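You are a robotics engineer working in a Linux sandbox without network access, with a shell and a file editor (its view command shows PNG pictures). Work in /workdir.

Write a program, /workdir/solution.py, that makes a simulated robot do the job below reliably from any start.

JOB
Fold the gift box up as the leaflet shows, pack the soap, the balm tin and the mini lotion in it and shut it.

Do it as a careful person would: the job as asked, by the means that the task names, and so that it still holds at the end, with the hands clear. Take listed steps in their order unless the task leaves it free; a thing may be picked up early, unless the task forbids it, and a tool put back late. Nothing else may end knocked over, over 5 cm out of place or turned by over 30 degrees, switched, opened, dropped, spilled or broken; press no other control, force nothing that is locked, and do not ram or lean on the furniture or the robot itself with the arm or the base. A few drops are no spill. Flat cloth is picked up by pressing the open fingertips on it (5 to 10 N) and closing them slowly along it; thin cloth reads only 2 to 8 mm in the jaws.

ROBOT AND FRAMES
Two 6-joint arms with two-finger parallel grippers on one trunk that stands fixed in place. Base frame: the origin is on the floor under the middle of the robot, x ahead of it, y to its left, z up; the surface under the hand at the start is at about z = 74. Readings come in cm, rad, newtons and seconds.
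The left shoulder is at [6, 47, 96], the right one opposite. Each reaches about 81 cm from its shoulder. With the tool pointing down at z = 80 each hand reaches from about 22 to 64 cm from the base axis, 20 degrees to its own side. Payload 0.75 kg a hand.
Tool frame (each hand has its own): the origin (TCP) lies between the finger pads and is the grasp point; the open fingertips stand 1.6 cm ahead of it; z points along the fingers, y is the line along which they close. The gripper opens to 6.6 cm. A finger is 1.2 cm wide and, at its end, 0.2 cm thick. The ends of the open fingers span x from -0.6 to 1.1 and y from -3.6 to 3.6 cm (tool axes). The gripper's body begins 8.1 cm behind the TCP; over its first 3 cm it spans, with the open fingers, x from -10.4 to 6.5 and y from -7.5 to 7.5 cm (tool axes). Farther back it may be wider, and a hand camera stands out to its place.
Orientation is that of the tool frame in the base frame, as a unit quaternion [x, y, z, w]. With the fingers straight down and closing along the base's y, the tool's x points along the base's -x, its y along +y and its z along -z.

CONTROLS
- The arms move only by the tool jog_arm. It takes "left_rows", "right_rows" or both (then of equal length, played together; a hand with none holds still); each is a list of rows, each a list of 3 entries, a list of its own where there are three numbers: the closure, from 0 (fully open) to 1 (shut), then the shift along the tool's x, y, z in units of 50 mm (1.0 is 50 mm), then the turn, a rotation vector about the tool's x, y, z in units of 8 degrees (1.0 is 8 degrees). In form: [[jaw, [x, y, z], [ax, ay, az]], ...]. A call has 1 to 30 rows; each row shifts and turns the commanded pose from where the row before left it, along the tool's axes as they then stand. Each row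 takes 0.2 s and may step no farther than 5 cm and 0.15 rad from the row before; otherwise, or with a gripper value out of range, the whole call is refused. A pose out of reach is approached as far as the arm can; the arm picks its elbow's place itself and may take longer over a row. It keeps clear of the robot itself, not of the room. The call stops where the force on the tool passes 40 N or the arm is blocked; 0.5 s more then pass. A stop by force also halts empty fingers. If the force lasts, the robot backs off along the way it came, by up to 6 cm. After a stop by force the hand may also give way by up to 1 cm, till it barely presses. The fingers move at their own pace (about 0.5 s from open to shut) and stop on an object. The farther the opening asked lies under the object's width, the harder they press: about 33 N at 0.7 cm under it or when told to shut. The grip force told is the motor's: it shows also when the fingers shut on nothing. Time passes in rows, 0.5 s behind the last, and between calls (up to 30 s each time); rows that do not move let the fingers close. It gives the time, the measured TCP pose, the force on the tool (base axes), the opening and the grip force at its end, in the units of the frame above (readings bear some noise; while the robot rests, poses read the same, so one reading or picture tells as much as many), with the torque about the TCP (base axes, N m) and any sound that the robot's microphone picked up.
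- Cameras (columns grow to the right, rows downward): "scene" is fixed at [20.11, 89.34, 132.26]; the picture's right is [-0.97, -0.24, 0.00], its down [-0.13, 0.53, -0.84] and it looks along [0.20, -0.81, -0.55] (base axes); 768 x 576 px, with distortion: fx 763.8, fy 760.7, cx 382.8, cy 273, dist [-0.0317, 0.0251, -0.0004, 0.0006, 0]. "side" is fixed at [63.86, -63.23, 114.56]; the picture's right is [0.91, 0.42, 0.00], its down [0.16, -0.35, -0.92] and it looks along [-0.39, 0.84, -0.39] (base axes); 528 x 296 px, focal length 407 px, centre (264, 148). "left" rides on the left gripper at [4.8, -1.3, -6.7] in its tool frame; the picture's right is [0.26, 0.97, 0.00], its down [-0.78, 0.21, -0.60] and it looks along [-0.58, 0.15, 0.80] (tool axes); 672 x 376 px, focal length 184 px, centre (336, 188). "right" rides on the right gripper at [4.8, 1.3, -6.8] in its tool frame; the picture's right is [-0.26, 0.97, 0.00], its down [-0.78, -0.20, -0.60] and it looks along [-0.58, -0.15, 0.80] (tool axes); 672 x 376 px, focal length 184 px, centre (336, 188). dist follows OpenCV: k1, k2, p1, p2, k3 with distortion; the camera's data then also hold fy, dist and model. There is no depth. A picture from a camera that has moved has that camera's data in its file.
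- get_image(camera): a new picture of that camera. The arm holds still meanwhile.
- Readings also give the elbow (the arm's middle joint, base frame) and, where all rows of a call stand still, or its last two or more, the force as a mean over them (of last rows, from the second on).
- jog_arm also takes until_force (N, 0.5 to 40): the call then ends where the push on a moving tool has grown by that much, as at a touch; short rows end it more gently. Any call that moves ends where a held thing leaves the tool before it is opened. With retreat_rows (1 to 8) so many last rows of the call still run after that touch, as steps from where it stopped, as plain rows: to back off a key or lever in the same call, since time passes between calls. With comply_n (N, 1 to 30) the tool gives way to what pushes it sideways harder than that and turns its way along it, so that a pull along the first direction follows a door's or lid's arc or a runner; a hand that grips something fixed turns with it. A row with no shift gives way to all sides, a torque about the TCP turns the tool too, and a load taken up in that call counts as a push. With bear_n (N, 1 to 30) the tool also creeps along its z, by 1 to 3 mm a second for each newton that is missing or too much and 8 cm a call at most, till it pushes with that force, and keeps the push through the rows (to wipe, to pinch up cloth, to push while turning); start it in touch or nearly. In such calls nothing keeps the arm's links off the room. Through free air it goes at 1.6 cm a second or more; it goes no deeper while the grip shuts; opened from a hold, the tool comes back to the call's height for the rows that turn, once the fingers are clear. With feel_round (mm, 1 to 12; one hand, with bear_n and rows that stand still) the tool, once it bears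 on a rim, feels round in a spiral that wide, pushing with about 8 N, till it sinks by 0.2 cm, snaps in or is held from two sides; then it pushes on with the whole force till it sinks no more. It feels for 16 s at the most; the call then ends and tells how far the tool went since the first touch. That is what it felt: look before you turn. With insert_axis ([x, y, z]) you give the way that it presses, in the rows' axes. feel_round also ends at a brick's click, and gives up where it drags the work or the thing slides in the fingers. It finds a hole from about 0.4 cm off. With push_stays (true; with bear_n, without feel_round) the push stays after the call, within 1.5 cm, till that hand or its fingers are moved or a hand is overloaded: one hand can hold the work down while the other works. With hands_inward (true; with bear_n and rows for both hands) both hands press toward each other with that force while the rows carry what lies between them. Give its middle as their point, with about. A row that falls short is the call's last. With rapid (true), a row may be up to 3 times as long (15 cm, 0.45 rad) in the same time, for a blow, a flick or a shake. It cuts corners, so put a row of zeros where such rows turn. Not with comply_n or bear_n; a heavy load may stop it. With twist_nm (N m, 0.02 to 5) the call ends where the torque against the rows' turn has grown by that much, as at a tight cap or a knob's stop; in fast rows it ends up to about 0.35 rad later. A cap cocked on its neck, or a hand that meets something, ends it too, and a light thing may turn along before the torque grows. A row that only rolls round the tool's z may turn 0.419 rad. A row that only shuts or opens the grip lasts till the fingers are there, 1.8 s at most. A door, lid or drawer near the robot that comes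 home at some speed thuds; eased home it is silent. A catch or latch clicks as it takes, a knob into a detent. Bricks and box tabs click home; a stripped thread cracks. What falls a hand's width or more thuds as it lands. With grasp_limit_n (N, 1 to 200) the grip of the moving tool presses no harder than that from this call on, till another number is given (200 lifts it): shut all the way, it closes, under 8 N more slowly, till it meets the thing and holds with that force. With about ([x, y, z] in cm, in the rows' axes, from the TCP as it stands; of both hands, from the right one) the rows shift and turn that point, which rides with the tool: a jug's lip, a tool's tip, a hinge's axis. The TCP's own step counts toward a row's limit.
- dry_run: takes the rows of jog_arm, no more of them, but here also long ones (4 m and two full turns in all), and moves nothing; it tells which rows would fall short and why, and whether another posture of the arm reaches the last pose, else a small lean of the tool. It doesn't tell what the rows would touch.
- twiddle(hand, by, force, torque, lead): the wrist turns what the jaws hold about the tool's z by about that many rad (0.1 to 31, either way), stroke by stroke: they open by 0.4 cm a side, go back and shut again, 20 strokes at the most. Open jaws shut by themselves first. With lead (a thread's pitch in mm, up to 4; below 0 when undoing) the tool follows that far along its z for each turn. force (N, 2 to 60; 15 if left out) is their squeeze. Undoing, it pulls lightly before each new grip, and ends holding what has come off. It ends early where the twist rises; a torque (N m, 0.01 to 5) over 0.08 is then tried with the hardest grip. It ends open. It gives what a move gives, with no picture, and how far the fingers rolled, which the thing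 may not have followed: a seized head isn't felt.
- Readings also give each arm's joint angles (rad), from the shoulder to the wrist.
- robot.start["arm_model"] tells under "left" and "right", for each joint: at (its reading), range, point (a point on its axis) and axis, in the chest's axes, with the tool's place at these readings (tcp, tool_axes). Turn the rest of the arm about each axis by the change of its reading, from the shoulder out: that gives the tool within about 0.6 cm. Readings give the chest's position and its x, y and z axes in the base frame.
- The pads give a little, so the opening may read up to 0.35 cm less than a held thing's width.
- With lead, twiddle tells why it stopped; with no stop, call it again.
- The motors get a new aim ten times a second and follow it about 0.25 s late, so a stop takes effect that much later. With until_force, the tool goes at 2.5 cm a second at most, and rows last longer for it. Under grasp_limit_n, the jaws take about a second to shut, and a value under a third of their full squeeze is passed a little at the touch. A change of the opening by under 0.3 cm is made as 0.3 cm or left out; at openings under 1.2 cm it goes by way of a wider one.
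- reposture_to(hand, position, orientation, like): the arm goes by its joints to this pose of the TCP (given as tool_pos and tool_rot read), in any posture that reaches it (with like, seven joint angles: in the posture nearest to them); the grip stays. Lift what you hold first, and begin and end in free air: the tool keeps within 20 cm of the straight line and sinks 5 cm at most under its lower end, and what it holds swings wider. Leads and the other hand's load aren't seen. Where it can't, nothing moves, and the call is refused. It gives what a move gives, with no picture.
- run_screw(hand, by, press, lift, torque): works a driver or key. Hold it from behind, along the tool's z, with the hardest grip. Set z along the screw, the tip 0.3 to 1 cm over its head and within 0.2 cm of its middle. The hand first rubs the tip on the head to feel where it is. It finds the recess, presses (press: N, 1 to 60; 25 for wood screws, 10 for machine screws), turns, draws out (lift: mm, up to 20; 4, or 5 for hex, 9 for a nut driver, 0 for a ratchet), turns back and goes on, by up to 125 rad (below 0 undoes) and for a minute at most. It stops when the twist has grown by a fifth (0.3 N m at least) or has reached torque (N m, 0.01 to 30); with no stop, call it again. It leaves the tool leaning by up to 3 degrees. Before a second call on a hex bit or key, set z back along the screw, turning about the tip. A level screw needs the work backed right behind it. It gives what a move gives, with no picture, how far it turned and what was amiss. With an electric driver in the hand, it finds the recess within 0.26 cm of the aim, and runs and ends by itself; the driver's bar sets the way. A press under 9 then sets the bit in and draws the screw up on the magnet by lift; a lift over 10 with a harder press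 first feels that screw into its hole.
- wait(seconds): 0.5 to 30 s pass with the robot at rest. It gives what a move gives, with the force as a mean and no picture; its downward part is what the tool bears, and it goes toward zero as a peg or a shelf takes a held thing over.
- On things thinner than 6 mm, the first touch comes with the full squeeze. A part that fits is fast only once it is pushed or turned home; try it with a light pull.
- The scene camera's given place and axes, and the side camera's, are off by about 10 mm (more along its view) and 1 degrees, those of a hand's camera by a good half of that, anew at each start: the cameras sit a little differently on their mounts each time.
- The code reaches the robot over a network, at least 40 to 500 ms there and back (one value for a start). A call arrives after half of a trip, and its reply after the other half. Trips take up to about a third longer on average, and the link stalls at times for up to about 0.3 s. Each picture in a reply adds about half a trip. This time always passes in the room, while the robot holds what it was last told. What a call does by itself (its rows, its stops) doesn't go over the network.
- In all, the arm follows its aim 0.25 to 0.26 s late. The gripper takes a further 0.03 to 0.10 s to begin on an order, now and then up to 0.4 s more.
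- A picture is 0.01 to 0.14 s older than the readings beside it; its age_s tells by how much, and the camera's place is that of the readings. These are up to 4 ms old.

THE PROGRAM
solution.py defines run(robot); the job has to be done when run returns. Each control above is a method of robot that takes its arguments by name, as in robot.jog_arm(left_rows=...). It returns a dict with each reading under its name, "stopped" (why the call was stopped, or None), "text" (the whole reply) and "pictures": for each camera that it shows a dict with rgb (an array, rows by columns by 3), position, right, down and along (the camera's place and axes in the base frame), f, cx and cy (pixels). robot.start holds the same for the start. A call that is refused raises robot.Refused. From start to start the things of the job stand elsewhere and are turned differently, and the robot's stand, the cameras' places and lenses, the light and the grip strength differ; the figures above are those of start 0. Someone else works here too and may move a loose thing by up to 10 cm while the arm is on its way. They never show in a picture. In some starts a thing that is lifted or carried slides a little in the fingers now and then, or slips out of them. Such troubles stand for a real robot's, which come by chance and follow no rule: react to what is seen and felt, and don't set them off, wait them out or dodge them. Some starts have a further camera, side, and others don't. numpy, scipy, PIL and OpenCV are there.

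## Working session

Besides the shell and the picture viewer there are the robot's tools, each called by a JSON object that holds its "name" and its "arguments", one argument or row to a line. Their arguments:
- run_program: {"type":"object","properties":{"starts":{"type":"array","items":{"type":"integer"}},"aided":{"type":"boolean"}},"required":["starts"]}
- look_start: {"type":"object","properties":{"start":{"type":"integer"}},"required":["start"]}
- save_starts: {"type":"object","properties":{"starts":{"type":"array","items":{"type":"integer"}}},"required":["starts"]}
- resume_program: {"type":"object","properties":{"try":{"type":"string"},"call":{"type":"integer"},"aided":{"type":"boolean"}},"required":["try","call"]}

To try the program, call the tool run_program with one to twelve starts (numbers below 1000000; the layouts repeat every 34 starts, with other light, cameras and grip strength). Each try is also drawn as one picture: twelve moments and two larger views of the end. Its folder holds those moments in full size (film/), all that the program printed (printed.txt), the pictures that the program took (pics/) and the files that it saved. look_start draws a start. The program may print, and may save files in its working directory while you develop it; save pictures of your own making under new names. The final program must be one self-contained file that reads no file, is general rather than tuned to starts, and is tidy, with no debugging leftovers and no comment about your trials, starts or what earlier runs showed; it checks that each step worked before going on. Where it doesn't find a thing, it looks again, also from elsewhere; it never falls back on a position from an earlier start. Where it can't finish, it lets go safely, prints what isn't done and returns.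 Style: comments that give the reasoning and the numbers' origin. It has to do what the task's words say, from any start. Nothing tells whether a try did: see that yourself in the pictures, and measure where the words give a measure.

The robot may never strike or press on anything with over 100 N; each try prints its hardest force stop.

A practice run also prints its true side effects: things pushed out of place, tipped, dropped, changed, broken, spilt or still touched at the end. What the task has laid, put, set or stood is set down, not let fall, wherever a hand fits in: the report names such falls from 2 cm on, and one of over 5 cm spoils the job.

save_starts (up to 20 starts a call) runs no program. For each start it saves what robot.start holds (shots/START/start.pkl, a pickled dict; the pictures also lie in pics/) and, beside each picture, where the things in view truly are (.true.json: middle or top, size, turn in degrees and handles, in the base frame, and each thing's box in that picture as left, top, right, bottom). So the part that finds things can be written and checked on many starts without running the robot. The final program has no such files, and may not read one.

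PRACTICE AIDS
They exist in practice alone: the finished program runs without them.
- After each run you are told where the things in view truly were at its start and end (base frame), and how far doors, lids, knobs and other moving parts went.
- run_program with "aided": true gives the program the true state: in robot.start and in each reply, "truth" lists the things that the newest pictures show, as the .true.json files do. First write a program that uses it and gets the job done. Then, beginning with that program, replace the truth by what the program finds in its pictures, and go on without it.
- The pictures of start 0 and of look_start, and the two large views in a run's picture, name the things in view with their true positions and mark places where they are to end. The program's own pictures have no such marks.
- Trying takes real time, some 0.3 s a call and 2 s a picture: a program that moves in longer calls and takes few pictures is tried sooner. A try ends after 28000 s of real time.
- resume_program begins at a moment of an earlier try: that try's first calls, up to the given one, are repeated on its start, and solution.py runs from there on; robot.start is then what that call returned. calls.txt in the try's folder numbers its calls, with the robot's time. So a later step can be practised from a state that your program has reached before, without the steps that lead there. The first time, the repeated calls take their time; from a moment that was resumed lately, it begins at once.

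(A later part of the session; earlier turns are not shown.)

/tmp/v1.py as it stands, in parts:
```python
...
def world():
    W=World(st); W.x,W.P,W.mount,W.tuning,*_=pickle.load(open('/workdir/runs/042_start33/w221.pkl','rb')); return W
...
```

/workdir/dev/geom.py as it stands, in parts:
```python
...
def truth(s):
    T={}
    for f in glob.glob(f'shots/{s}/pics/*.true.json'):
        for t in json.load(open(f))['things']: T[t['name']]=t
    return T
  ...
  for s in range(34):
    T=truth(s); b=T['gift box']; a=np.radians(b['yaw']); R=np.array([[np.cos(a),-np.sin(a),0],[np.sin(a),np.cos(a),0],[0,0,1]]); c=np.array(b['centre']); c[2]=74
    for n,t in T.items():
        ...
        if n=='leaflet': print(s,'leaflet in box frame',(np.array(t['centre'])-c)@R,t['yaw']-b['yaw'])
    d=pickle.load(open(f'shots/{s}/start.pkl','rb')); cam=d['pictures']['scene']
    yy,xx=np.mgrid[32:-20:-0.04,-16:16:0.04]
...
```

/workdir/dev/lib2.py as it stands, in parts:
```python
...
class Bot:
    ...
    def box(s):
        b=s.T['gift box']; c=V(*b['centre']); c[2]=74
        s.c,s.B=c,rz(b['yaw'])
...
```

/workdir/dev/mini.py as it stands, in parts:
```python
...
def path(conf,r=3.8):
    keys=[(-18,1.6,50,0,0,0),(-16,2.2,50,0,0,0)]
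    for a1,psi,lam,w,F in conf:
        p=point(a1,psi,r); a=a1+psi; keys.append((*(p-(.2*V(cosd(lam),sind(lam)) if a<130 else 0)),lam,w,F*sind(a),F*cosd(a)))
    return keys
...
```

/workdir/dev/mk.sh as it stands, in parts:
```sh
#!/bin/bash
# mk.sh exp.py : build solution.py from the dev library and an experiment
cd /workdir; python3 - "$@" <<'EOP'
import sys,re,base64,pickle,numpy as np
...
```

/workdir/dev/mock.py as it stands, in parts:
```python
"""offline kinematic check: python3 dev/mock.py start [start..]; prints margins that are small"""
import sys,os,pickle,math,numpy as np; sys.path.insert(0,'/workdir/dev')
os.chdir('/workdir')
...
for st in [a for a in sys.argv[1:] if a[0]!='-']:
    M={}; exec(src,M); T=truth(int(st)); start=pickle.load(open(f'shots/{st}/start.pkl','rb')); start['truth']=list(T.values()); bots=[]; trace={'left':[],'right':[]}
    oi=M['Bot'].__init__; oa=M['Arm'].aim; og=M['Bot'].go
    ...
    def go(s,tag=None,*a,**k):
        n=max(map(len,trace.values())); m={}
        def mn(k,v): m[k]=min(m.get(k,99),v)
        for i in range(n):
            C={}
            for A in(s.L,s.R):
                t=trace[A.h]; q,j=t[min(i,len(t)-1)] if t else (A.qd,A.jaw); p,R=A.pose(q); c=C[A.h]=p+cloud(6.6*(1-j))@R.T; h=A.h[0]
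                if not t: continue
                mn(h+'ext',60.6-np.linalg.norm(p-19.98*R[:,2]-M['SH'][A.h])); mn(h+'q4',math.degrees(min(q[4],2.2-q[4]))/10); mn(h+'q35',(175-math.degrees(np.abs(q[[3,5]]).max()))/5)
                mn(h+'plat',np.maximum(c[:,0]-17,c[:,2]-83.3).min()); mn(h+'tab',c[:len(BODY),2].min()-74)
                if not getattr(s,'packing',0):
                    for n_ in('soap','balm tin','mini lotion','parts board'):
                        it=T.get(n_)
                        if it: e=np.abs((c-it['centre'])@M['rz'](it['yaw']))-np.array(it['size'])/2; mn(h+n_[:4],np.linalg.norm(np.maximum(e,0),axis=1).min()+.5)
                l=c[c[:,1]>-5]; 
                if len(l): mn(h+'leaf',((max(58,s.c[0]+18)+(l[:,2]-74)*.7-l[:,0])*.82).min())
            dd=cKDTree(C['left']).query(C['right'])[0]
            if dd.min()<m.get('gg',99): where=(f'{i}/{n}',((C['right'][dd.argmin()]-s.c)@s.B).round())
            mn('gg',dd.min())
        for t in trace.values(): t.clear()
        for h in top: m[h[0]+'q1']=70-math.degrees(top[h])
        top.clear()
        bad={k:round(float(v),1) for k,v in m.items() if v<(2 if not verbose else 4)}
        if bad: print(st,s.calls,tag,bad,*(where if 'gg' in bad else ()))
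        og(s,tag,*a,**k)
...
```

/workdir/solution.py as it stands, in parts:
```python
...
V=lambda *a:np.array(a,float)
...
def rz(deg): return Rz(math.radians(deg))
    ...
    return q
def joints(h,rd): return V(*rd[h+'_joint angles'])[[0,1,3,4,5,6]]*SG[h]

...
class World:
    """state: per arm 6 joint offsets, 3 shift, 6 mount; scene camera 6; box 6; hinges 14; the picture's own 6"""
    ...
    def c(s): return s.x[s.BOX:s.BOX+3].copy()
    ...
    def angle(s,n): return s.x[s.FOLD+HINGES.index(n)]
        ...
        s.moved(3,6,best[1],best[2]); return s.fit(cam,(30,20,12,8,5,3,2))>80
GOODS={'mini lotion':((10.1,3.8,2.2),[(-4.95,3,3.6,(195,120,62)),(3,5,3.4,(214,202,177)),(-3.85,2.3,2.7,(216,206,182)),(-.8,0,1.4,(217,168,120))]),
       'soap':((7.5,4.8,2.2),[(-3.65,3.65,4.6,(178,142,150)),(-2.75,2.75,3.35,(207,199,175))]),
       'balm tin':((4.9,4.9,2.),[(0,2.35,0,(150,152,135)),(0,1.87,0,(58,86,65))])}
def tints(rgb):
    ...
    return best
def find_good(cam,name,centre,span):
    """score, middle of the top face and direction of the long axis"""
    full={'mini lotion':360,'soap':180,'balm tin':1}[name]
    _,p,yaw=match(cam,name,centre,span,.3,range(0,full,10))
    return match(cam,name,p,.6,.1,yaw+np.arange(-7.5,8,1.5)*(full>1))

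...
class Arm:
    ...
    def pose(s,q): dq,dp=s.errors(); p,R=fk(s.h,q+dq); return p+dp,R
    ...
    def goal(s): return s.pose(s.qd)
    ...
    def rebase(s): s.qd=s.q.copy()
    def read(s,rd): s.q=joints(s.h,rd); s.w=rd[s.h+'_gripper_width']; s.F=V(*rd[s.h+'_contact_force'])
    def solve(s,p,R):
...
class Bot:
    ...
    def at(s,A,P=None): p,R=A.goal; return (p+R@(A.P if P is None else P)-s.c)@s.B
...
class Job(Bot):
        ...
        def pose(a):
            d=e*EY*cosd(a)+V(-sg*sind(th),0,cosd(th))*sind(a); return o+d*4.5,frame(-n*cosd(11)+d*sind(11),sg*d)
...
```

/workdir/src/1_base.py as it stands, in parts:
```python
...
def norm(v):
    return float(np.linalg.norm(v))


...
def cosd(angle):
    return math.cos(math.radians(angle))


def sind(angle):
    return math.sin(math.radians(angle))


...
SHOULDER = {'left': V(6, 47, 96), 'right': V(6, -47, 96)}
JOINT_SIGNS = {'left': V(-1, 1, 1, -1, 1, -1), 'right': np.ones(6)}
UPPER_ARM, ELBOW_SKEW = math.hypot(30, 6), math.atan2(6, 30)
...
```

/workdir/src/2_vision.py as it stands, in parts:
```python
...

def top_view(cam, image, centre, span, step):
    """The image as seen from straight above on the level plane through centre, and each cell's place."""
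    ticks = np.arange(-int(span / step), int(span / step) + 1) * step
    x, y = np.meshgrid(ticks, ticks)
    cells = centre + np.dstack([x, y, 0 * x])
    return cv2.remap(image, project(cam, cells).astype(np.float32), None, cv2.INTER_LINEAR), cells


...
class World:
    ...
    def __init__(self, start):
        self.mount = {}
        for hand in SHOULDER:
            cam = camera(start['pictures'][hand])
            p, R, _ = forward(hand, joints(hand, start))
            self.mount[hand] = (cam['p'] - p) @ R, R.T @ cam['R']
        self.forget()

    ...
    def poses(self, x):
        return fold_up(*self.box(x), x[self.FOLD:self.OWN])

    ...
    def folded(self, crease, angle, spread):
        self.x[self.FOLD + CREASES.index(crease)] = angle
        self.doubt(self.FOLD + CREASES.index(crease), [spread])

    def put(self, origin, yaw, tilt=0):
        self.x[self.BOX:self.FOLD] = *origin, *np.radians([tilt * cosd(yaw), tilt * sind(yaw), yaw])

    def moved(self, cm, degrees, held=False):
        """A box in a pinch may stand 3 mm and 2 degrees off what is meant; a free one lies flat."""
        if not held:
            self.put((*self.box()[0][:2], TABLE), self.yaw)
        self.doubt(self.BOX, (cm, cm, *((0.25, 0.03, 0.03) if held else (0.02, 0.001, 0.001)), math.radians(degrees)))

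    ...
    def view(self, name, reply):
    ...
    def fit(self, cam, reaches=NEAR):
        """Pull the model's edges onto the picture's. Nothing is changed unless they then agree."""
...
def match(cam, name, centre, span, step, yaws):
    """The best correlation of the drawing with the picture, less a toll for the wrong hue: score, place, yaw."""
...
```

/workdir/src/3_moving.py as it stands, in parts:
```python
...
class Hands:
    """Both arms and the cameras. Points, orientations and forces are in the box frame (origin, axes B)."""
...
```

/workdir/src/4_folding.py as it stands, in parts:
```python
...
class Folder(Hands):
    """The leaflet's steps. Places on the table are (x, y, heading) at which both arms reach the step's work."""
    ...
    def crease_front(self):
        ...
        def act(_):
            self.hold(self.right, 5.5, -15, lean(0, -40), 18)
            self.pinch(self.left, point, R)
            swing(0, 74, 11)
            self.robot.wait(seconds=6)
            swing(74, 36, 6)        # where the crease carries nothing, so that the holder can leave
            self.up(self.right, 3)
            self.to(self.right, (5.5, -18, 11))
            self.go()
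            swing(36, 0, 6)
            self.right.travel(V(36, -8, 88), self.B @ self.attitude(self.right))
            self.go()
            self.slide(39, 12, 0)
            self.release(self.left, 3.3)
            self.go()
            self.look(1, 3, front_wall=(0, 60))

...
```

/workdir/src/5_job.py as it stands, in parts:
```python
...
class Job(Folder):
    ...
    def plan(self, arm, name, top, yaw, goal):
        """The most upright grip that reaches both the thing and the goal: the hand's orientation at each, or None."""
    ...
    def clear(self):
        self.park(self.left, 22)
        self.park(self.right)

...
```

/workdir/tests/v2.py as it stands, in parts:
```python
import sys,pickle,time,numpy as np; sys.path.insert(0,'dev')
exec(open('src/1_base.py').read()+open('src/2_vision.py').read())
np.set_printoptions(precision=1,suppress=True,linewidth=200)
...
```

```bash
cd /workdir; cat > dev/debug.py <<'EOF'


# ================================================================ development only
import sys, pickle, base64
np.set_printoptions(precision=2, suppress=True, linewidth=200)
_log = open('log.txt', 'w')
def log(*a): print(*a, file=_log, flush=True)
RESUME = None
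D = dict(calls=0, T={}, t0=None, step=0, text='', t=0)
def _short(n): return 'gw' if n == 'far_wing' else ''.join(w[0] for w in n.split('_'))
_f = lambda v, d=1: ','.join(f'{x:.{d}f}' for x in v)
class Spy:
    def __init__(s, r): s.r, s.start, s.Refused = r, r.start, r.Refused; s.note(r.start)
    def note(s, r):
        D['t'] = r.get('t', D['t'])
        for t in D['T'].values(): t['old'] = 1
        for t in r.get('truth') or []:
            D['T'][t['name'].replace('gift box ', '').replace('right', 'far').replace('left', 'near').replace('lid wing', 'wing').replace('tuck ', '').replace('lid flap', 'flap').replace('balm ', '').replace('mini ', '').replace(' ', '_')] = dict(t)
    def __getattr__(s, n):
        def call(**k):
            r = getattr(s.r, n)(**k); D['calls'] += 1; s.note(r); D['last'] = r if n != 'get_image' else D.get('last')
            D['text'] += ' '.join(l for l in r['text'].split('\n') if l and not l.startswith(('t:', 't ', 'left_', 'right_', 'chest', 'left joints', 'right joints', 'stops so'))) if n != 'get_image' else ''
            return r
        return call
def _truth(j):
    T = D['T']
    if 'gift_box' not in T: return ''
    b = T['gift_box']; e = V(*b['centre'][:2], b['yaw']) - V(*j.origin[:2], j.world.yaw)
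    if D['t0'] is not None: e -= D['t0']
    return _f(e) + (f" T{b['tilt']}" if b['tilt'] else '') + ' ' + ' '.join(f"{_short(n)}={t['now']:.0f}" + '?' * t.get('old', 0) for n, t in sorted(T.items()) if 'now' in t and abs(t['now']) > 2.5)
def _who():
    f = sys._getframe(2); names = []
    while f and len(names) < 2:
        if f.f_code.co_name not in ('act', '<lambda>', '_go', '_look', '_repeat', 'repeat', 'fold'): names.append(f.f_code.co_name)
        f = f.f_back
    return '<'.join(names)
_go0, _look0, _repeat0, _fit0, _find0, _pg0 = Hands.go, Hands.look, Folder.repeat, World.fit, find_good, Job.pack_good
def _go(s, settle=False):
    arms = [a for a in s.arms if a.rows]; who = _who(); goal = {a: a.meant for a in arms}; err = ''
    try: return _go0(s, settle)
    except Bumped as e: err = f' BUMPED {e}'; raise
    finally:
        if arms and (err or D['text'] or not who.startswith(('over<', 'park', 'overlook', 'calibrate'))):
            out = f"#{D['calls']} {who}"
            for a in arms:
                now = s.at(a, measured=True); p, R = a.pose(goal[a])
                out += f" {a.hand[0]} {_f(now)} e {_f(now - (p + R @ a.tip - s.origin) @ s.B)} F {_f(V(*D['last'][a.hand + '_contact_force']) @ s.B, 0)}" + (f" w{a.width:.2f}" if a.width < 6.4 else '')
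            log(out, '|', _truth(s), D['text'][:300], err)
        D['text'] = ''
def _fit(w, cam, *a):
    ok = _fit0(w, cam, *a); D['fits'] = D.get('fits', '') + (cam['name'][0].upper() if ok else cam['name'][0] + '!'); return ok
def _look(s, *a, **k):
    D['fits'] = ''; _save(s, 'look', (a, k))
    try: _look0(s, *a, **k)
    finally:
        W = s.world; T = D['T']; bad = [f"{_short(n)}{W.angle(n) - T[n]['now']:+.0f}" for n in CREASES if n in T and not T[n].get('old') and abs(W.angle(n) - T[n]['now']) > 4]
        log(f"#{D['calls']} LOOK {D['fits']} at {_f((*s.origin[:2], W.yaw))}", ' '.join(f'{_short(n)}={W.angle(n):.0f}' for n in (k or CREASES) if k or abs(W.angle(n)) > 2.5), 'OFF ' + ' '.join(bad) if bad else '', '|', _truth(s))
def _findgood(cam, name, around, span):
    r = _find0(cam, name, around, span); t = D['T'].get(name)
    log(f"#{D['calls']} FIND {name} {cam['name']} span {span} z {around[2]:.1f}", 'none' if r is None else f'{_f(r[0])} yaw {r[1]:.0f}', f"| {_f(V(*t['centre']) - V(*(D['t0'][:2] if D['t0'] is not None else (0, 0)), 0))} yaw {t['yaw']} T{t.get('tilt')}{'?' * t.get('old', 0)}" if t else '')
    return r
def _save(j, tag, more=None):
    W = j.world
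    pickle.dump(dict(x=W.x, P=W.P, mount=W.mount, cal=W.calibrating, arms=[{k: v for k, v in a.__dict__.items() if k != 'world'} for a in j.arms], origin=j.origin, B=j.B,
                     pinch=j.pinching and j.pinching.hand, D={k: v for k, v in D.items() if k != 'last'}, more=more), open(f"{tag}{D['calls']}.pkl", 'wb'))
def _repeat(s, what, tries, done, act):
    def act2(k): _save(s, 'w'); log(f"-- #{D['calls']} t={D['t']:.0f} try {k}: {what}"); return act(k)
    return _repeat0(s, what, tries, done, act2)
def _pg(s, name): _save(s, 'w'); log(f"-- #{D['calls']} t={D['t']:.0f} pack {name}"); return _pg0(s, name)
Hands.go, Hands.look, Folder.repeat, World.fit, find_good, Job.pack_good = _go, _look, _repeat, _fit, _findgood, _pg
STOP = None
def run(robot):
    import traceback
    if RESUME:
        S = pickle.loads(base64.b64decode(RESUME)); D.update(S['D']); robot = Spy(robot)
        job = Job.__new__(Job); W = job.world = World.__new__(World); W.x, W.P, W.mount, W.calibrating = S['x'], S['P'], S['mount'], S['cal']
        job.robot, job.origin, job.B = robot, S['origin'], S['B']; job.left, job.right = job.arms = [Arm.__new__(Arm), Arm.__new__(Arm)]
        for a, d in zip(job.arms, S['arms']): a.__dict__.update(d, world=W)
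        job.pinching = S['pinch'] and getattr(job, S['pinch'])
    else:
        robot = Spy(robot); job = Job(robot)
    for k, step in list(enumerate(job.STEPS))[D['step']:]:
        if step == STOP: break
        D['step'] = k; _save(job, 'w'); log(f"== #{D['calls']} t={D['t']:.0f} {step}")
        try:
            getattr(job, step)()
            if step == 'survey':
                x = job.world.x
                if 'gift_box' in D['T']: D['t0'] = V(*D['T']['gift_box']['centre'][:2], 0) - V(*job.origin[:2], 0)
                log('cal', D['fits'], np.degrees(x[:6]).round(1), np.degrees(x[15:21]).round(1), D['t0'], _f((*job.origin[:2], job.world.yaw)))
        except (Stuck, Bumped, robot.Refused) as trouble:
            log('STOPPED', step, repr(trouble), [f'{f.name}:{f.lineno}' for f in traceback.extract_tb(trouble.__traceback__)][-4:]); job.let_go(); print('stopped at', step, trouble); return
    log('FINISHED', f"t={D['t']:.0f}", _truth(job)); print('finished')
EOF
cat > dev/mk <<'EOF'
#!/usr/bin/env python3
"""mk [final] [runs/X/wN.pkl] [stop=step] [extra.py]: build solution.py"""
import sys,glob,base64,os
os.chdir('/workdir'); s=''.join(open(f).read() for f in sorted(glob.glob('src/*.py')))
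if 'final' not in sys.argv:
    s+=open('dev/debug.py').read()
    for a in sys.argv[1:]:
        if a.endswith('.pkl'): s=s.replace('RESUME = None','RESUME = %r'%base64.b64encode(open(a,'rb').read()).decode())
        if a.startswith('stop='): s=s.replace('STOP = None','STOP = %r'%a[5:])
        if a.endswith('.py'): s+=open(a).read()
open('solution.py','w').write(s); compile(s,'solution.py','exec')
EOF
chmod +x dev/mk; dev/mk
cat > dev/mock2.py <<'EOF'
"""offline kinematic check of src/*: python3 dev/mock2.py start [start..] [-v]; prints margins that are small"""
import sys,os,pickle,math,glob,numpy as np; sys.path.insert(0,'/workdir/dev')
os.chdir('/workdir')
from geom import truth
from scipy.spatial import cKDTree
def boxpts(x0,x1,y0,y1,h0,h1,d=1.2):
    g=[np.linspace(a,b,max(2,int(abs(b-a)/d)+2)) for a,b in((x0,x1),(y0,y1),(h0,h1))]
    P=np.stack(np.meshgrid(*g),-1).reshape(-1,3); m=np.zeros(len(P),bool)
    for i in range(3): m|=(P[:,i]==g[i][0])|(P[:,i]==g[i][-1])
    P=P[m]; P[:,2]=1.6-P[:,2]; return P
BODY=np.vstack([boxpts(-3,3.5,-7.6,7.6,9.7,13),boxpts(4.8,6.5,-2.2,2.2,8.2,10.5),boxpts(-11,-6,-2.2,2.2,11.2,16),boxpts(-3.5,3.5,-3.5,3.5,13,24)])
import functools
@functools.lru_cache(None)
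def cloud(w):
    F=[(.25+sx*(.6+.315*min(h,7.3)),sy*(w/2+(.105*h if k==0 else .2+.424*h)),1.6-h) for h in np.arange(0,9.7,.8) for sx in(-1,0,1) for sy in(-1,1) for k in(0,1)]
    return np.vstack([BODY,np.clip(F,[-9,-7.6,-20],[9,7.6,9])])
src=''.join(open(f).read() for f in sorted(glob.glob('src/*.py')))
lim=4 if '-v' in sys.argv else 2 if '-m' in sys.argv else 1.2
only=[a[2:] for a in sys.argv if a.startswith('--')]
NAMES={'soap':'soap','tin':'balm tin','lotion':'mini lotion'}
for st in [a for a in sys.argv[1:] if a[0]!='-']:
    M={}; exec(compile(src,'src','exec'),M); T=truth(int(st)); start=pickle.load(open(f'shots/{st}/start.pkl','rb')); trace={'left':[],'right':[]}; top={}; V=M['V']; rz=M['rz']; cur={'step':'','held':None}; worst={}
    oa=M['Arm'].aim; og=M['Hands'].go
    def aim(s,q):
        n=len(s.rows); oa(s,q); trace[s.hand]+=[(q,s.opening)]*(len(s.rows)-n); top[s.hand]=max(top.get(s.hand,0),s.command[1])
    def boxdist(c,it): e=np.abs((c-it['centre'])@rz(it['yaw']))-np.array(it['size'])/2; return np.linalg.norm(np.maximum(e,0),axis=1).min()
    def go(s,settle=False):
        n=max(map(len,trace.values())); m={}; f=sys._getframe(1); who=[]
        while len(who)<2 and f:
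            if f.f_code.co_name not in('<lambda>','repeat','fold'): who.append(f'{f.f_code.co_name}:{f.f_lineno}')
            f=f.f_back
        def mn(k,v): m[k]=min(m.get(k,99),v)
        for i in range(n if not only or cur['step'] in only else 0):
            C={}
            for A in s.arms:
                t=trace[A.hand]; q,w=t[min(i,len(t)-1)] if t else (A.meant,A.opening); p,R=A.pose(q); c=C[A.hand]=p+cloud(round(w,1))@R.T; h=A.hand[0]
                if not t: continue
                mn(h+'ext',60.6-np.linalg.norm(p-19.98*R[:,2]-M['SHOULDER'][A.hand])+.5); mn(h+'q4',math.degrees(min(q[4],2.2-q[4]))/10); mn(h+'q35',(175-math.degrees(np.abs(q[[3,5]]).max()))/5)
                mn(h+'plat',np.maximum(c[:,0]-17,c[:,2]-83.3).min()-.6); mn(h+'tab',c[:len(BODY),2].min()-74)
                for n_ in('soap','balm tin','mini lotion','parts board'):
                    if n_ in T and (cur['step'] not in('pack','shut')): mn(h+n_[:4],boxdist(c,T[n_])+.5)
                    elif n_ in T: mn(h+n_[:4],boxdist(c[:len(BODY)],T[n_])+.5)
                L=T['leaflet']; l=(c-L['centre'])@rz(L['yaw']); sz=np.array(L['size']); a=int(sz[0]>sz[1]); hw=sz[a]/2*(1-(c[:,2]-74)/sz[2]).clip(0,1)
                mn(h+'leaf',np.linalg.norm(np.maximum(np.c_[np.abs(l[:,a])-hw,np.abs(l[:,1-a])-sz[1-a]/2,c[:,2]-74-sz[2]],0),axis=1).min()-1)
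            dd=cKDTree(C['left']).query(C['right'])[0]; mn('gg',dd.min())
        for t in trace.values(): t.clear()
        for h in top: m[h[0]+'q1']=70-math.degrees(top[h])+.7
        top.clear()
        if cur['step'] not in('survey',) and 'parts board' in T:
            card=np.vstack([M['RIM'][M['OWNER']==k]@R.T+t for k,(R,t) in enumerate(s.world.poses(s.world.x).values())]); m['card']=boxdist(card,T['parts board'])+.7
        bad={k:round(float(v),1) for k,v in m.items() if v<lim}
        if bad and (not only or cur['step'] in only): print(st,cur['step'],*who,bad)
        return og(s,settle)
    REST=dict(side=85,ear=88,wing=87,flap=60,front_wall=34,back_wall=42,lid=90)
    def look(s,cm=0,deg=0,**d):
        for k,(lo,hi) in d.items():
            r=[v for n,v in REST.items() if k.endswith(n)][0]
            s.world.folded(k,90 if k=='front_wall' and lo>20 else 6 if hi<30 else 65 if hi==84 else r,1)
        s.origin,s.B=s.world.box()
    def find(w,cam,*a):
        b=T['gift box']; w.put((*b['centre'][:2],74),b['yaw']); return True
    def find_good(cam,name,around,span):
        t=T[NAMES[name]]; return (V(*t['centre'][:2],around[2]+M['GOODS'][name][0][2]),t['yaw']+(0 if t['size'][0]>t['size'][1] else 90)) if span!=3 else None
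    oc=M['Job'].carry
    def carry(s,arm,name,top_,yaw,goal):
        pl=s.plan(arm,name,top_,yaw,goal)
        if '-p' in sys.argv: print(st,'carry',arm.hand,name,top_.round(1),'->',goal.round(1),None if pl is None else (round(math.degrees(math.asin(pl[0][2,0]))),round(math.degrees(math.asin(pl[0][2,1])))))
        cur['held']=(arm,M['GOODS'][name][0][1]); t=T[NAMES[name]]; oc(s,arm,name,top_,yaw,goal); cur['held']=None
        d=pl[1]@pl[0].T; t['centre']=[*goal[:2],goal[2]+1.1]; t['yaw']+=math.degrees(math.atan2(d[1,0],d[0,0]))
    def top_view(cam,image,centre,span,step):
        _,cells=otv(dict(p=V(0,0,200),R=np.diag([1.,-1,-1]),cx=0,cy=0,f=1),np.zeros((4,4),np.float32),centre,span,step); P=cells.reshape(-1,3); j=jobs[0]
        def on(it): return (np.abs((P-it['centre'])@rz(it['yaw']))[:,:2]<np.array(it['size'][:2])/2).all(1)
        b=(P-j.origin)@j.B; red=(np.abs(b[:,0])<9)&(b[:,1]>-7.4)&(b[:,1]<22); tone=np.tile(V(0,-.1,100),(len(P),1)); tone[on(T['parts board'])|(P[:,0]<31)]=0,.05,100; tone[red]=0,.4,50
        return tone.reshape(cells.shape).astype(np.float32),cells
    otv=M['top_view']; M['top_view']=top_view
    M['Hands'].look=look; M['World'].find_box=find; M['World'].fit=lambda *a:True; M['Arm'].aim=aim; M['Hands'].go=go; M['Hands'].picture=lambda s,n:{'tone':0}; M['find_good']=find_good; M['Job'].carry=carry
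    class Robot:
        Refused=KeyError
        def jog_arm(r,**k):
            d=dict(start,stopped=None,text='click')
            for A in jobs[0].arms:
                q=A.meant*M['JOINT_SIGNS'][A.hand]; d[A.hand+'_joint angles']=[q[0],q[1],0,*q[2:]]
                d[A.hand+'_gripper_width']=max(A.opening,cur['held'][1] if cur['held'] and cur['held'][0] is A else 0)
            return d
        def wait(r,**k): return r.jog_arm()
    r=Robot(); r.start=start; jobs=[M['Job'](r)]
    def let_go(s): raise
    M['Hands'].let_go=let_go
    try:
        for cur['step'] in jobs[0].STEPS: getattr(jobs[0],cur['step'])()
    except Exception as e:
        import traceback; print(st,'EXC',repr(e),[f.name+':'+str(f.lineno) for f in traceback.extract_tb(e.__traceback__)][1:])
EOF
python3 -c "
import sys; sys.path.insert(0,'dev')
from geom import truth
T=truth(33)
for n in ('leaflet','parts board','soap','balm tin','mini lotion'): print(T[n])"; time python3 dev/mock2.py 33 -m -p
```

```text
33 EXC KeyError('leaflet') ['survey:832', 'park:760', 'go:43']Traceback (most recent call last):
  File "<string>", line 5, in <module>
    for n in ('leaflet','parts board','soap','balm tin','mini lotion'): print(T[n])
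                                                                              ~^^^
KeyError: 'leaflet'

real	0m0.616s
user	0m0.657s
sys	0m0.072s
```

```bash
cd /workdir; python3 -c "
import sys; sys.path.insert(0,'dev')
from geom import truth
import numpy as np
for s in range(34):
    T=truth(s); L=T.get('leaflet'); b=T['gift box']; P=T.get('parts board')
    print(s,b['centre'][:2],b['yaw'],'L',L and (L['centre'],L['size'],L['yaw']),'B',P and (P['centre'][:2],P['yaw']),[n for n in('soap','balm tin','mini lotion') if n not in T])
T=truth(33)
for n in ('parts board','soap','balm tin','mini lotion'): print(T[n])"; cat dev/leaf.py | head -30
```

```text
0 [37.6, 21.3] 46.0 L None B ([41.4, -11.2], -106.0) []
1 [33.5, 15.8] -25.0 L None B ([42.6, -15.6], -108.0) []
2 [41.6, 24.6] -5.0 L None B ([45.0, -10.1], -34.0) []
3 [48.3, 24.7] -3.0 L None B ([44.3, -12.9], 2.0) []
4 [37.9, 12.8] 10.0 L None B ([38.0, -17.0], 117.0) []
5 [42.9, 4.1] 6.0 L None B ([49.5, -25.5], -172.0) []
6 [43.8, 16.8] -14.0 L None B None []
7 [40.9, 7.1] 19.0 L None B ([47.1, -22.4], 143.0) []
8 [49.1, 22.2] 26.0 L None B ([50.5, -12.8], 84.0) []
9 [44.8, 22.3] 23.0 L None B None []
10 [36.1, 21.7] -6.0 L ([68.0, 34.0, 87.3], [42.0, 19.3, 26.5], -79.0) B ([43.6, -10.2], 129.0) []
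11 [38.3, 6.4] -17.0 L None B ([45.3, -18.2], -63.0) []
12 [33.9, 14.7] -8.0 L None B ([43.8, -18.9], -67.0) []
13 [36.6, 3.8] 28.0 L None B None []
14 [34.3, 4.9] -6.0 L None B ([39.3, -25.7], -124.0) []
15 [36.4, 10.1] -20.0 L None B ([34.9, -24.8], 8.0) []
16 [46.4, 6.4] 0.0 L None B ([37.9, -18.7], -95.0) []
17 [50.4, 20.1] -1.0 L None B ([45.0, -16.4], 159.0) []
18 [42.4, 12.0] -19.0 L None B ([45.0, -22.6], -11.0) []
19 [42.4, 11.1] 23.0 L None B None []
20 [32.6, 5.7] -36.0 L None B ([40.5, -18.8], 117.0) []
21 [43.9, 22.5] 27.0 L None B ([39.6, -11.9], 131.0) []
22 [33.9, 11.4] 14.0 L None B None []
23 [33.5, 26.5] 2.0 L None B ([38.2, -9.6], -47.0) []
24 [40.3, 19.8] 27.0 L None B ([45.8, -14.9], -118.0) []
25 [48.7, 18.5] -21.0 L None B None []
26 [43.5, 12.9] -2.0 L None B ([42.0, -15.7], 96.0) []
27 [34.6, 11.3] -19.0 L None B None []
28 [44.5, 18.3] -31.0 L None B ([55.1, -19.4], 69.0) []
29 [42.0, 16.3] -28.0 L None B None []
30 [44.5, 9.9] 2.0 L None B ([50.9, -20.5], 4.0) []
31 [48.2, 11.1] -11.0 L None B None []
32 [34.1, 15.5] -11.0 L None B None []
33 [36.6, 10.9] -13.0 L None B None []
import cv2,numpy as np,glob
sift=cv2.SIFT_create(contrastThreshold=0.02)
im=cv2.imread('shots/30/pics/000_scene.png')
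src=np.float32([[328,-14],[595,88],[512,302],[280,183]])
W,H=1680,1260
Hm=cv2.getPerspectiveTransform(src,np.float32([[0,0],[W,0],[W,H],[0,H]]))
ref=cv2.warpPerspective(im,Hm,(W,H),flags=cv2.INTER_CUBIC)
g=cv2.cvtColor(ref,6)
k0,d0=sift.detectAndCompute(cv2.resize(g,None,fx=.4,fy=.4,interpolation=cv2.INTER_AREA),None)
acc=np.zeros((H,W,3)); ws=np.zeros((H,W,1))
for f in sorted(glob.glob('shots/*/pics/000_left.png')+glob.glob('shots/*/pics/000_scene.png')+glob.glob('runs/003*/pics/*left.png')):
    a=cv2.imread(f); a2=cv2.resize(a,None,fx=2,fy=2,interpolation=cv2.INTER_CUBIC)
    k,d=sift.detectAndCompute(cv2.cvtColor(a2,6),None)
    m=[x for x,y in cv2.BFMatcher().knnMatch(d,d0,k=2) if x.distance<.8*y.distance]
    if len(m)<15: continue
    Hh,inl=cv2.findHomography(np.float32([k[x.queryIdx].pt for x in m]),np.float32([k0[x.trainIdx].pt for x in m])/.4,cv2.RANSAC,6)
    if Hh is None or inl.sum()<20: continue
    w=cv2.warpPerspective(a2,Hh,(W,H),flags=cv2.INTER_CUBIC).astype(float)
    Hi=np.linalg.inv(Hh); yy,xx=np.mgrid[:H,:W]; den=Hi[2,0]*xx+Hi[2,1]*yy+Hi[2,2]
    sc=np.abs(np.linalg.det(Hi)/den**3)
    ok=cv2.erode((w.max(2)>45).astype(np.uint8),np.ones((1,1)))
    big=cv2.blur((w.max(2)>45).astype(np.float32),(41,41))>0.8
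    wt=(big*sc**5)[...,None]; acc+=w*wt; ws+=wt
out=acc/np.maximum(ws,1e-12)
out=out+1.0*(out-cv2.GaussianBlur(out,(0,0),4))
cv2.imwrite('pics/leaf.png',np.clip(out*1.25,0,255).astype(np.uint8))Traceback (most recent call last):
  File "<string>", line 9, in <module>
    for n in ('parts board','soap','balm tin','mini lotion'): print(T[n])
                                                                    ~^^^
KeyError: 'parts board'
```

```bash
cd /workdir; cat > tests/leafpos.py <<'EOF'
import sys,pickle,json,numpy as np; sys.path.insert(0,'dev')
from geom import truth
exec(open('src/1_base.py').read()+open('src/2_vision.py').read())
ims=[];out={}
for s in range(34):
    st=pickle.load(open(f'shots/{s}/start.pkl','rb')); T=truth(s); W=World(st); b=T['gift box']; W.put((*b['centre'][:2],74),b['yaw']); W.moved(.05,.1)
    for h in('scene','left','right'): W.fit(W.view(h,st),W.WIDE)
    cam=W.view('left',st); rgb,cells=top_view(cam,cam['rgb'],V(60,15,74),45,.25); tone=top_view(cam,cam['tone'],V(60,15,74),45,.25)[0]
    m=((tone[...,1]>-.005)&(tone[...,1]<.1)&(tone[...,2]>95)&(cells[...,0]>52)).astype(np.uint8); m=cv2.morphologyEx(m,cv2.MORPH_OPEN,np.ones((3,3)))
    m=cv2.morphologyEx(m,cv2.MORPH_CLOSE,np.ones((5,5)))
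    n,lab,stats,_=cv2.connectedComponentsWithStats(m); sc=[((lab==k)&(cells[...,1]>5)&(cells[...,1]<45)&(cells[...,0]<85)).sum() for k in range(1,n)]; k=1+int(np.argmax(sc))
    P=cells[lab==k][:,:2]; best=(0,)
    for a in range(-40,41):
        u=V(cosd(a),sind(a)); d=P@u; d0=np.percentile(d,.3); near=P[d<d0+1]; v=near@V(-u[1],u[0])
        if len(near)>best[0]: best=(len(near),a,d0,np.percentile(v,1),np.percentile(v,99))
    _,a,d0,v0,v1=best; u=V(cosd(a),sind(a)); v=V(-u[1],u[0]); c=u*(d0+9.65)+v*(v0+21)
    out[s]=dict(centre=[*c,87.3],size=[42,19.3,26.5],yaw=a-90); print(s,c.round(1),a,round(v1-v0),'right foot',(u*d0+v*v0).round(),'left foot',(u*d0+v*(v0+42)).round())
json.dump(out,open('dev/leaflets.json','w'))
EOF
python3 tests/leafpos.py; python3 -c "
import sys; sys.path.insert(0,'dev')
from geom import truth
T=truth(10)
for n in ('parts board','soap','balm tin','mini lotion'): print(T[n])"
```

```text
0 [69.2 35.5] 3 33 right foot [61. 14.] left foot [59. 56.]
1 [75.  17.2] -8 41 right foot [63. -2.] left foot [68. 39.]
2 [72.5 38.9] 13 23 right foot [68. 16.] left foot [58. 57.]
3 [77.9 31. ] 11 42 right foot [72.  9.] left foot [64. 50.]
4 [73.3 25.8] -4 41 right foot [62.  6.] left foot [65. 47.]
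5 [74.1 17.7] -2 39 right foot [64. -3.] left foot [65. 39.]
6 [92.  45.8] -22 5 right foot [75. 30.] left foot [91. 69.]
7 [70.5 23.1] -1 29 right foot [60.  2.] left foot [61. 44.]
8 [77.5 25.9] -3 41 right foot [67.  5.] left foot [69. 47.]
9 [73.1 34.4] 7 35 right foot [66. 12.] left foot [61. 54.]
10 [68.7 35. ] 10 30 right foot [63. 13.] left foot [56. 54.]
11 [75.5 19.8] -6 41 right foot [64. -0.] left foot [68. 42.]
12 [73.7 16.2] -6 38 right foot [62. -4.] left foot [66. 38.]
13 [71.4  6.4] -2 37 right foot [ 61. -14.] left foot [62. 28.]
14 [72.9 17.6] -5 29 right foot [61. -2.] left foot [65. 39.]
15 [73.   9.9] 1 41 right foot [ 64. -11.] left foot [63. 31.]
16 [73.8 19.7] 9 42 right foot [68. -3.] left foot [61. 39.]
17 [83.  26.3] -9 41 right foot [70.  7.] left foot [77. 49.]
18 [76.6 20.9] 1 38 right foot [67. -0.] left foot [67. 42.]
19 [78.9 25.1] -1 27 right foot [69.  4.] left foot [70. 46.]
20 [70.  15.1] -1 39 right foot [60. -6.] left foot [61. 36.]
21 [75.3 30.3] 5 34 right foot [68.  9.] left foot [64. 50.]
22 [73.8 19. ] -1 42 right foot [64. -2.] left foot [65. 40.]
23 [70.1 48.4] 3 17 right foot [62. 27.] left foot [59. 69.]
24 [71.2 28.2] 9 32 right foot [65.  6.] left foot [58. 47.]
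25 [84.  25.3] 8 23 right foot [77.  3.] left foot [71. 45.]
26 [76.5 21.1] -4 42 right foot [65.  1.] left foot [68. 43.]
27 [70.9 22.9] 1 34 right foot [62.  2.] left foot [61. 44.]
28 [78.  23.4] -10 41 right foot [65.  4.] left foot [72. 46.]
29 [81. 32.] 7 41 right foot [74. 10.] left foot [69. 52.]
30 [73.7 16.6] -1 38 right foot [64. -4.] left foot [64. 38.]
31 [75.1 23.2] -2 35 right foot [65.  3.] left foot [66. 44.]
32 [77.  16.1] 2 40 right foot [68. -5.] left foot [67. 37.]
33 [73.1 26.7] 15 33 right foot [69.  4.] left foot [58. 45.]
{'name': 'parts board', 'centre': [43.6, -10.2, 74.4], 'size': [14.0, 25.6, 0.8], 'yaw': 129.0, 'tilt': 0, 'foot_top_z': [74.0, 74.8], 'box': [0, 0, 149, 101]}
{'name': 'soap', 'centre': [36.7, -15.7, 75.9], 'size': [7.5, 4.8, 2.2], 'yaw': 135.0, 'tilt': 0, 'foot_top_z': [74.8, 77.0]}
{'name': 'balm tin', 'centre': [43.0, -9.5, 75.8], 'size': [4.9, 4.9, 2.0], 'yaw': 119.0, 'tilt': 0, 'foot_top_z': [74.8, 76.8]}
{'name': 'mini lotion', 'centre': [50.5, -4.8, 75.9], 'size': [3.8, 10.1, 2.2], 'yaw': -146.0, 'tilt': 0, 'foot_top_z': [74.7, 77.0], 'box': [26, 19, 116, 83]}
```

```bash
cd /workdir; python3 - <<'EOF'
s=open('dev/mock2.py').read()
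s=s.replace("    oa=M['Arm'].aim;","""    T.setdefault('leaflet',__import__('json').load(open('dev/leaflets.json'))[st if st!='6' else '17']); d_=V(*T['soap']['centre'])-T['mini lotion']['centre']
    T.setdefault('parts board',dict(centre=[*(V(*T['soap']['centre'])-d_/2)[:2],74.4],size=[14,25.6,.8],yaw=math.degrees(math.atan2(d_[1],d_[0]))+90))
    oa=M['Arm'].aim;""")
open('dev/mock2.py','w').write(s)
EOF
time python3 dev/mock2.py 33 -m -p
```

```text
33 place_blank over:737 drag:921 {'rplat': 1.6}
33 place_blank drag:924 place_blank:940 {'rplat': 1.6}
33 raise_sides hold:744 act:1037 {'rq4': 2.0, 'rtab': 2.0}
33 raise_sides pry:991 act:1039 {'rq4': 2.0, 'rtab': 2.0}
33 raise_sides pry:997 act:1039 {'rq4': 2.0, 'rtab': 2.0}
33 raise_sides over:737 butt:961 {'lq4': 1.7, 'lplat': 0.5, 'gg': 1.6}
33 raise_sides pry:991 act:1039 {'rq4': 2.0, 'rtab': 2.0, 'gg': 1.7}
33 raise_sides pry:997 act:1039 {'rq4': 2.0, 'rtab': 2.0, 'gg': 1.9}
33 raise_sides scoop:1010 act:1044 {'lplat': 1.4}
33 raise_sides overbend:1024 act:1054 {'lq4': 1.6}
33 raise_sides overbend:1030 act:1054 {'lq4': 1.4, 'lplat': 1.7}
33 fold_ears over:737 hold:742 {'rq4': 2.0, 'rtab': 2.0}
33 fold_ears over:737 bend:893 {'lq4': 1.6}
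33 fold_ears bend:900 act:1083 {'lq4': 1.8}
33 fold_ears bend:905 act:1083 {'lq4': 1.8}
33 fold_ears bend:900 act:1083 {'gg': 0.3}
33 fold_ears bend:895 act:1083 {'gg': 1.6}
33 fold_ears bend:897 act:1083 {'gg': 1.6}
33 fold_ears bend:900 act:1083 {'gg': 0.8}
33 fold_ears bend:905 act:1083 {'gg': 0.8}
33 crease_front over:737 hold:742 {'gg': 0.1}
33 crease_front over:737 hold:742 {'gg': 0.2}
33 crease_front hold:744 act:1105 {'gg': 0.3}
33 crease_front over:737 pinch:872 {'gg': 0.7}
33 crease_front swing:1102 act:1107 {'lq4': 1.8}
33 crease_front swing:1102 act:1113 {'lq4': 1.8}
33 roll_front act:1143 roll_front:1159 {'rq4': 1.9}
33 roll_front act:1143 roll_front:1159 {'rq4': 1.7}
33 roll_front act:1143 roll_front:1159 {'rext': 1.8, 'gg': 1.7}
33 roll_front act:1145 roll_front:1159 {'rext': 1.7, 'gg': 1.6}
33 roll_front rock:1166 act:1146 {'rext': 1.2, 'gg': 1.6, 'rq1': -1.8}
33 fold_lid_tabs over:737 bend:893 {'lext': 1.3, 'lq4': 0.7, 'lleaf': -0.3}
33 fold_lid_tabs over:737 bend:893 {'lleaf': -0.8}
33 fold_lid_tabs bend:895 act:1240 {'lleaf': -0.2}
33 fold_lid_tabs bend:897 act:1240 {'lleaf': 0.4}
33 fold_lid_tabs bend:900 act:1240 {'lleaf': 0.4}
33 fold_lid_tabs bend:900 act:1254 {'gg': 1.9}
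33 carry right soap [ 41.5 -20.7  77. ] -> [36.5 -1.  74. ] (0, 0)
33 carry left soap [36.5 -1.  76.2] -> [35.9 15.2 74.3] (0, 0)
33 carry right tin [ 50.  -18.1  76.8] -> [36.5 -1.  74. ] (0, 0)
33 carry left tin [36.5 -1.  76. ] -> [43.5 17.3 74.3] (0, 0)
33 carry right lotion [ 58.8 -17.5  77. ] -> [36.5 -1.  74. ] (-10, 0)
33 pack over:737 hover:1336 {'rext': 1.3}
33 pack over:737 hover:1336 {'rext': 1.6}
33 pack over:737 carry:1356 {'rext': 1.6}
33 pack over:737 carry:1356 {'rext': 1.9}
33 pack carry:1358 carry:70 {'rext': 1.9}
33 pack carry:1363 carry:70 {'rext': 1.8}
33 carry left lotion [36.5 -1.  76.2] -> [39.  21.3 74.3] (0, 0)
real	0m6.584s
user	0m6.720s
sys	0m0.060s
```

```bash
cd /workdir; python3 - <<'EOF'
s=open('dev/mock2.py').read()
a=s.index("                L=T['leaflet']"); b=s.index("            dd=cKDTree")
s=s[:a]+"""                L=T['leaflet']; l=(c-L['centre'])@rz(L['yaw']+90)
                mn(h+'leaf',np.linalg.norm(np.maximum(np.c_[((c[:,2]-74)*.7-9.65-l[:,0])*.82,np.abs(l[:,1])-21,c[:,2]-100.5],0),axis=1).min()-1)
"""+s[b:]
s=s.replace("mn('gg',dd.min())","\n            if dd.min()<m.get('gg',99): where=f'{i}/{n}',((C['right'][dd.argmin()]-s.origin)@s.B).round()\n            mn('gg',dd.min())").replace("print(st,cur['step'],*who,bad)","print(st,cur['step'],*who,bad,*(where if 'gg' in bad else ()))")
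open('dev/mock2.py','w').write(s)
EOF
python3 dev/mock2.py 33 ; (python3 dev/mock2.py $(seq 0 16) -p > /tmp/m1.txt &  python3 dev/mock2.py $(seq 17 33) -p > /tmp/m2.txt; wait); cat /tmp/m1.txt /tmp/m2.txt > /tmp/m.txt; cat > dev/msum.py <<'EOF'
import re,collections,sys
R=collections.defaultdict(list)
for l in open('/tmp/m.txt'):
    if 'EXC' in l: print(l.strip())
    m=re.match(r'(\d+) (\w+) (\S+) (\S+) (\{.*\})',l)
    if m:
        for k,v in eval(m[5]).items():
            k=k[0]+'item' if k[1:] in('soap','balm','mini') else k
            R[(m[2],m[3]+' '+m[4] if '-l' in sys.argv else m[3].split(':')[0],k)].append((v,int(m[1])))
for k,v in R.items():
    w={}
    for x,s in v: w[s]=min(w.get(s,9),x)
    print(*k,len(w),' '.join(f'{s}:{x}' for s,x in sorted(w.items(),key=lambda t:t[1])[:6]))
EOF
python3 dev/msum.py
```

```text
33 raise_sides over:737 butt:961 {'lplat': 0.5}
33 fold_ears bend:900 act:1083 {'gg': 0.3} 10/24 [ -0. -15.  17.]
33 fold_ears bend:900 act:1083 {'gg': 0.8} 15/24 [  4. -14.  17.]
33 fold_ears bend:905 act:1083 {'gg': 0.8} 7/15 [  4. -14.  17.]
33 crease_front over:737 hold:742 {'gg': 0.1} 14/16 [  8. -14.  22.]
33 crease_front over:737 hold:742 {'gg': 0.2} 0/1 [  8. -14.  19.]
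33 crease_front hold:744 act:1105 {'gg': 0.3} 0/4 [  8. -14.  19.]
33 crease_front over:737 pinch:872 {'gg': 0.7} 0/23 [  8. -15.  19.]
33 roll_front rock:1166 act:1146 {'rext': 1.2, 'rq1': -1.8}
33 fold_lid_tabs over:737 bend:893 {'lq4': 0.7}
29 EXC Bumped('the lotion is elsewhere') ['pack:1402', 'pack_good:1392', 'pack_good:1388', 'carry:72', 'carry:1351', 'hover:1347']
raise_sides over lplat 34 0:0.5 1:0.5 2:0.5 3:0.5 4:0.5 5:0.5
fold_ears bend gg 34 0:0.3 1:0.3 2:0.3 3:0.3 4:0.3 5:0.3
crease_front over gg 34 0:0.1 1:0.1 2:0.1 3:0.1 4:0.1 5:0.1
crease_front hold gg 34 0:0.3 1:0.3 2:0.3 3:0.3 4:0.3 5:0.3
crease_front hold rq1 8 2:-7.2 3:-7.2 23:-7.2 21:-5.7 9:-4.8 8:-4.4
crease_front act rq1 8 2:-6.5 3:-6.5 23:-6.5 21:-5.0 9:-4.1 8:-3.7
crease_front slide card 13 0:0.7 2:0.7 3:0.7 8:0.7 9:0.7 10:0.7
crease_front act card 13 0:0.7 2:0.7 3:0.7 8:0.7 9:0.7 10:0.7
roll_front rock rext 34 0:1.2 1:1.2 2:1.2 3:1.2 4:1.2 5:1.2
roll_front rock rq1 34 0:-1.8 1:-1.8 2:-1.8 3:-1.8 4:-1.8 5:-1.8
fold_lid_tabs over lq4 34 0:0.7 1:0.7 2:0.7 3:0.7 4:0.7 5:0.7
place_blank over rplat 8 20:-1.9 1:-0.5 32:0.5 12:0.6 15:0.9 23:0.9
place_blank drag rplat 8 20:-2.3 1:-0.6 32:-0.3 12:-0.1 27:-0.1 15:0.1
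raise_sides hold rq1 6 2:-1.6 3:-1.6 23:-1.6 21:-0.6 9:-0.1 8:0.2
raise_sides pry rq1 6 2:-1.7 3:-1.7 23:-1.7 21:-0.8 9:-0.2 8:0.1
fold_ears over rq1 6 2:-0.8 3:-0.8 23:-0.8 21:0.1 9:0.7 8:0.9
fold_ears over ritem 6 23:0.8 21:0.9 2:1.0 9:1.0 10:1.0 3:1.1
fold_ears hold ritem 7 2:0.5 9:0.5 10:0.5 21:0.5 23:0.5 3:0.8
crease_front over rext 3 2:1.0 3:1.0 23:1.0
crease_front over ritem 7 2:0.5 9:0.5 10:0.5 21:0.5 23:0.5 3:0.8
crease_front over rq1 6 2:-3.1 3:-3.1 23:-3.1 21:-1.7 9:-0.9 8:-0.5
crease_front hold rext 4 2:0.9 3:0.9 23:0.9 21:1.2
crease_front hold ritem 6 2:0.5 9:0.5 10:0.5 23:0.8 21:0.9 3:1.2
crease_front act rext 4 2:0.9 3:0.9 23:0.9 21:1.2
crease_front act ritem 6 2:0.5 9:0.5 10:0.5 23:0.8 21:0.9 3:1.2
roll_front over card 1 2:1.0
roll_front hold card 1 2:1.0
roll_front act card 1 2:1.0
roll_front rock card 1 2:1.0
roll_front act ritem 2 24:1.0 3:1.1
pack park rext 1 3:0.9
place_blank over card 3 7:0.9 5:1.0 11:1.2
place_blank drag card 3 7:0.9 5:1.0 11:1.2
survey park lext 1 13:1.0
roll_front over ritem 1 24:1.0
```

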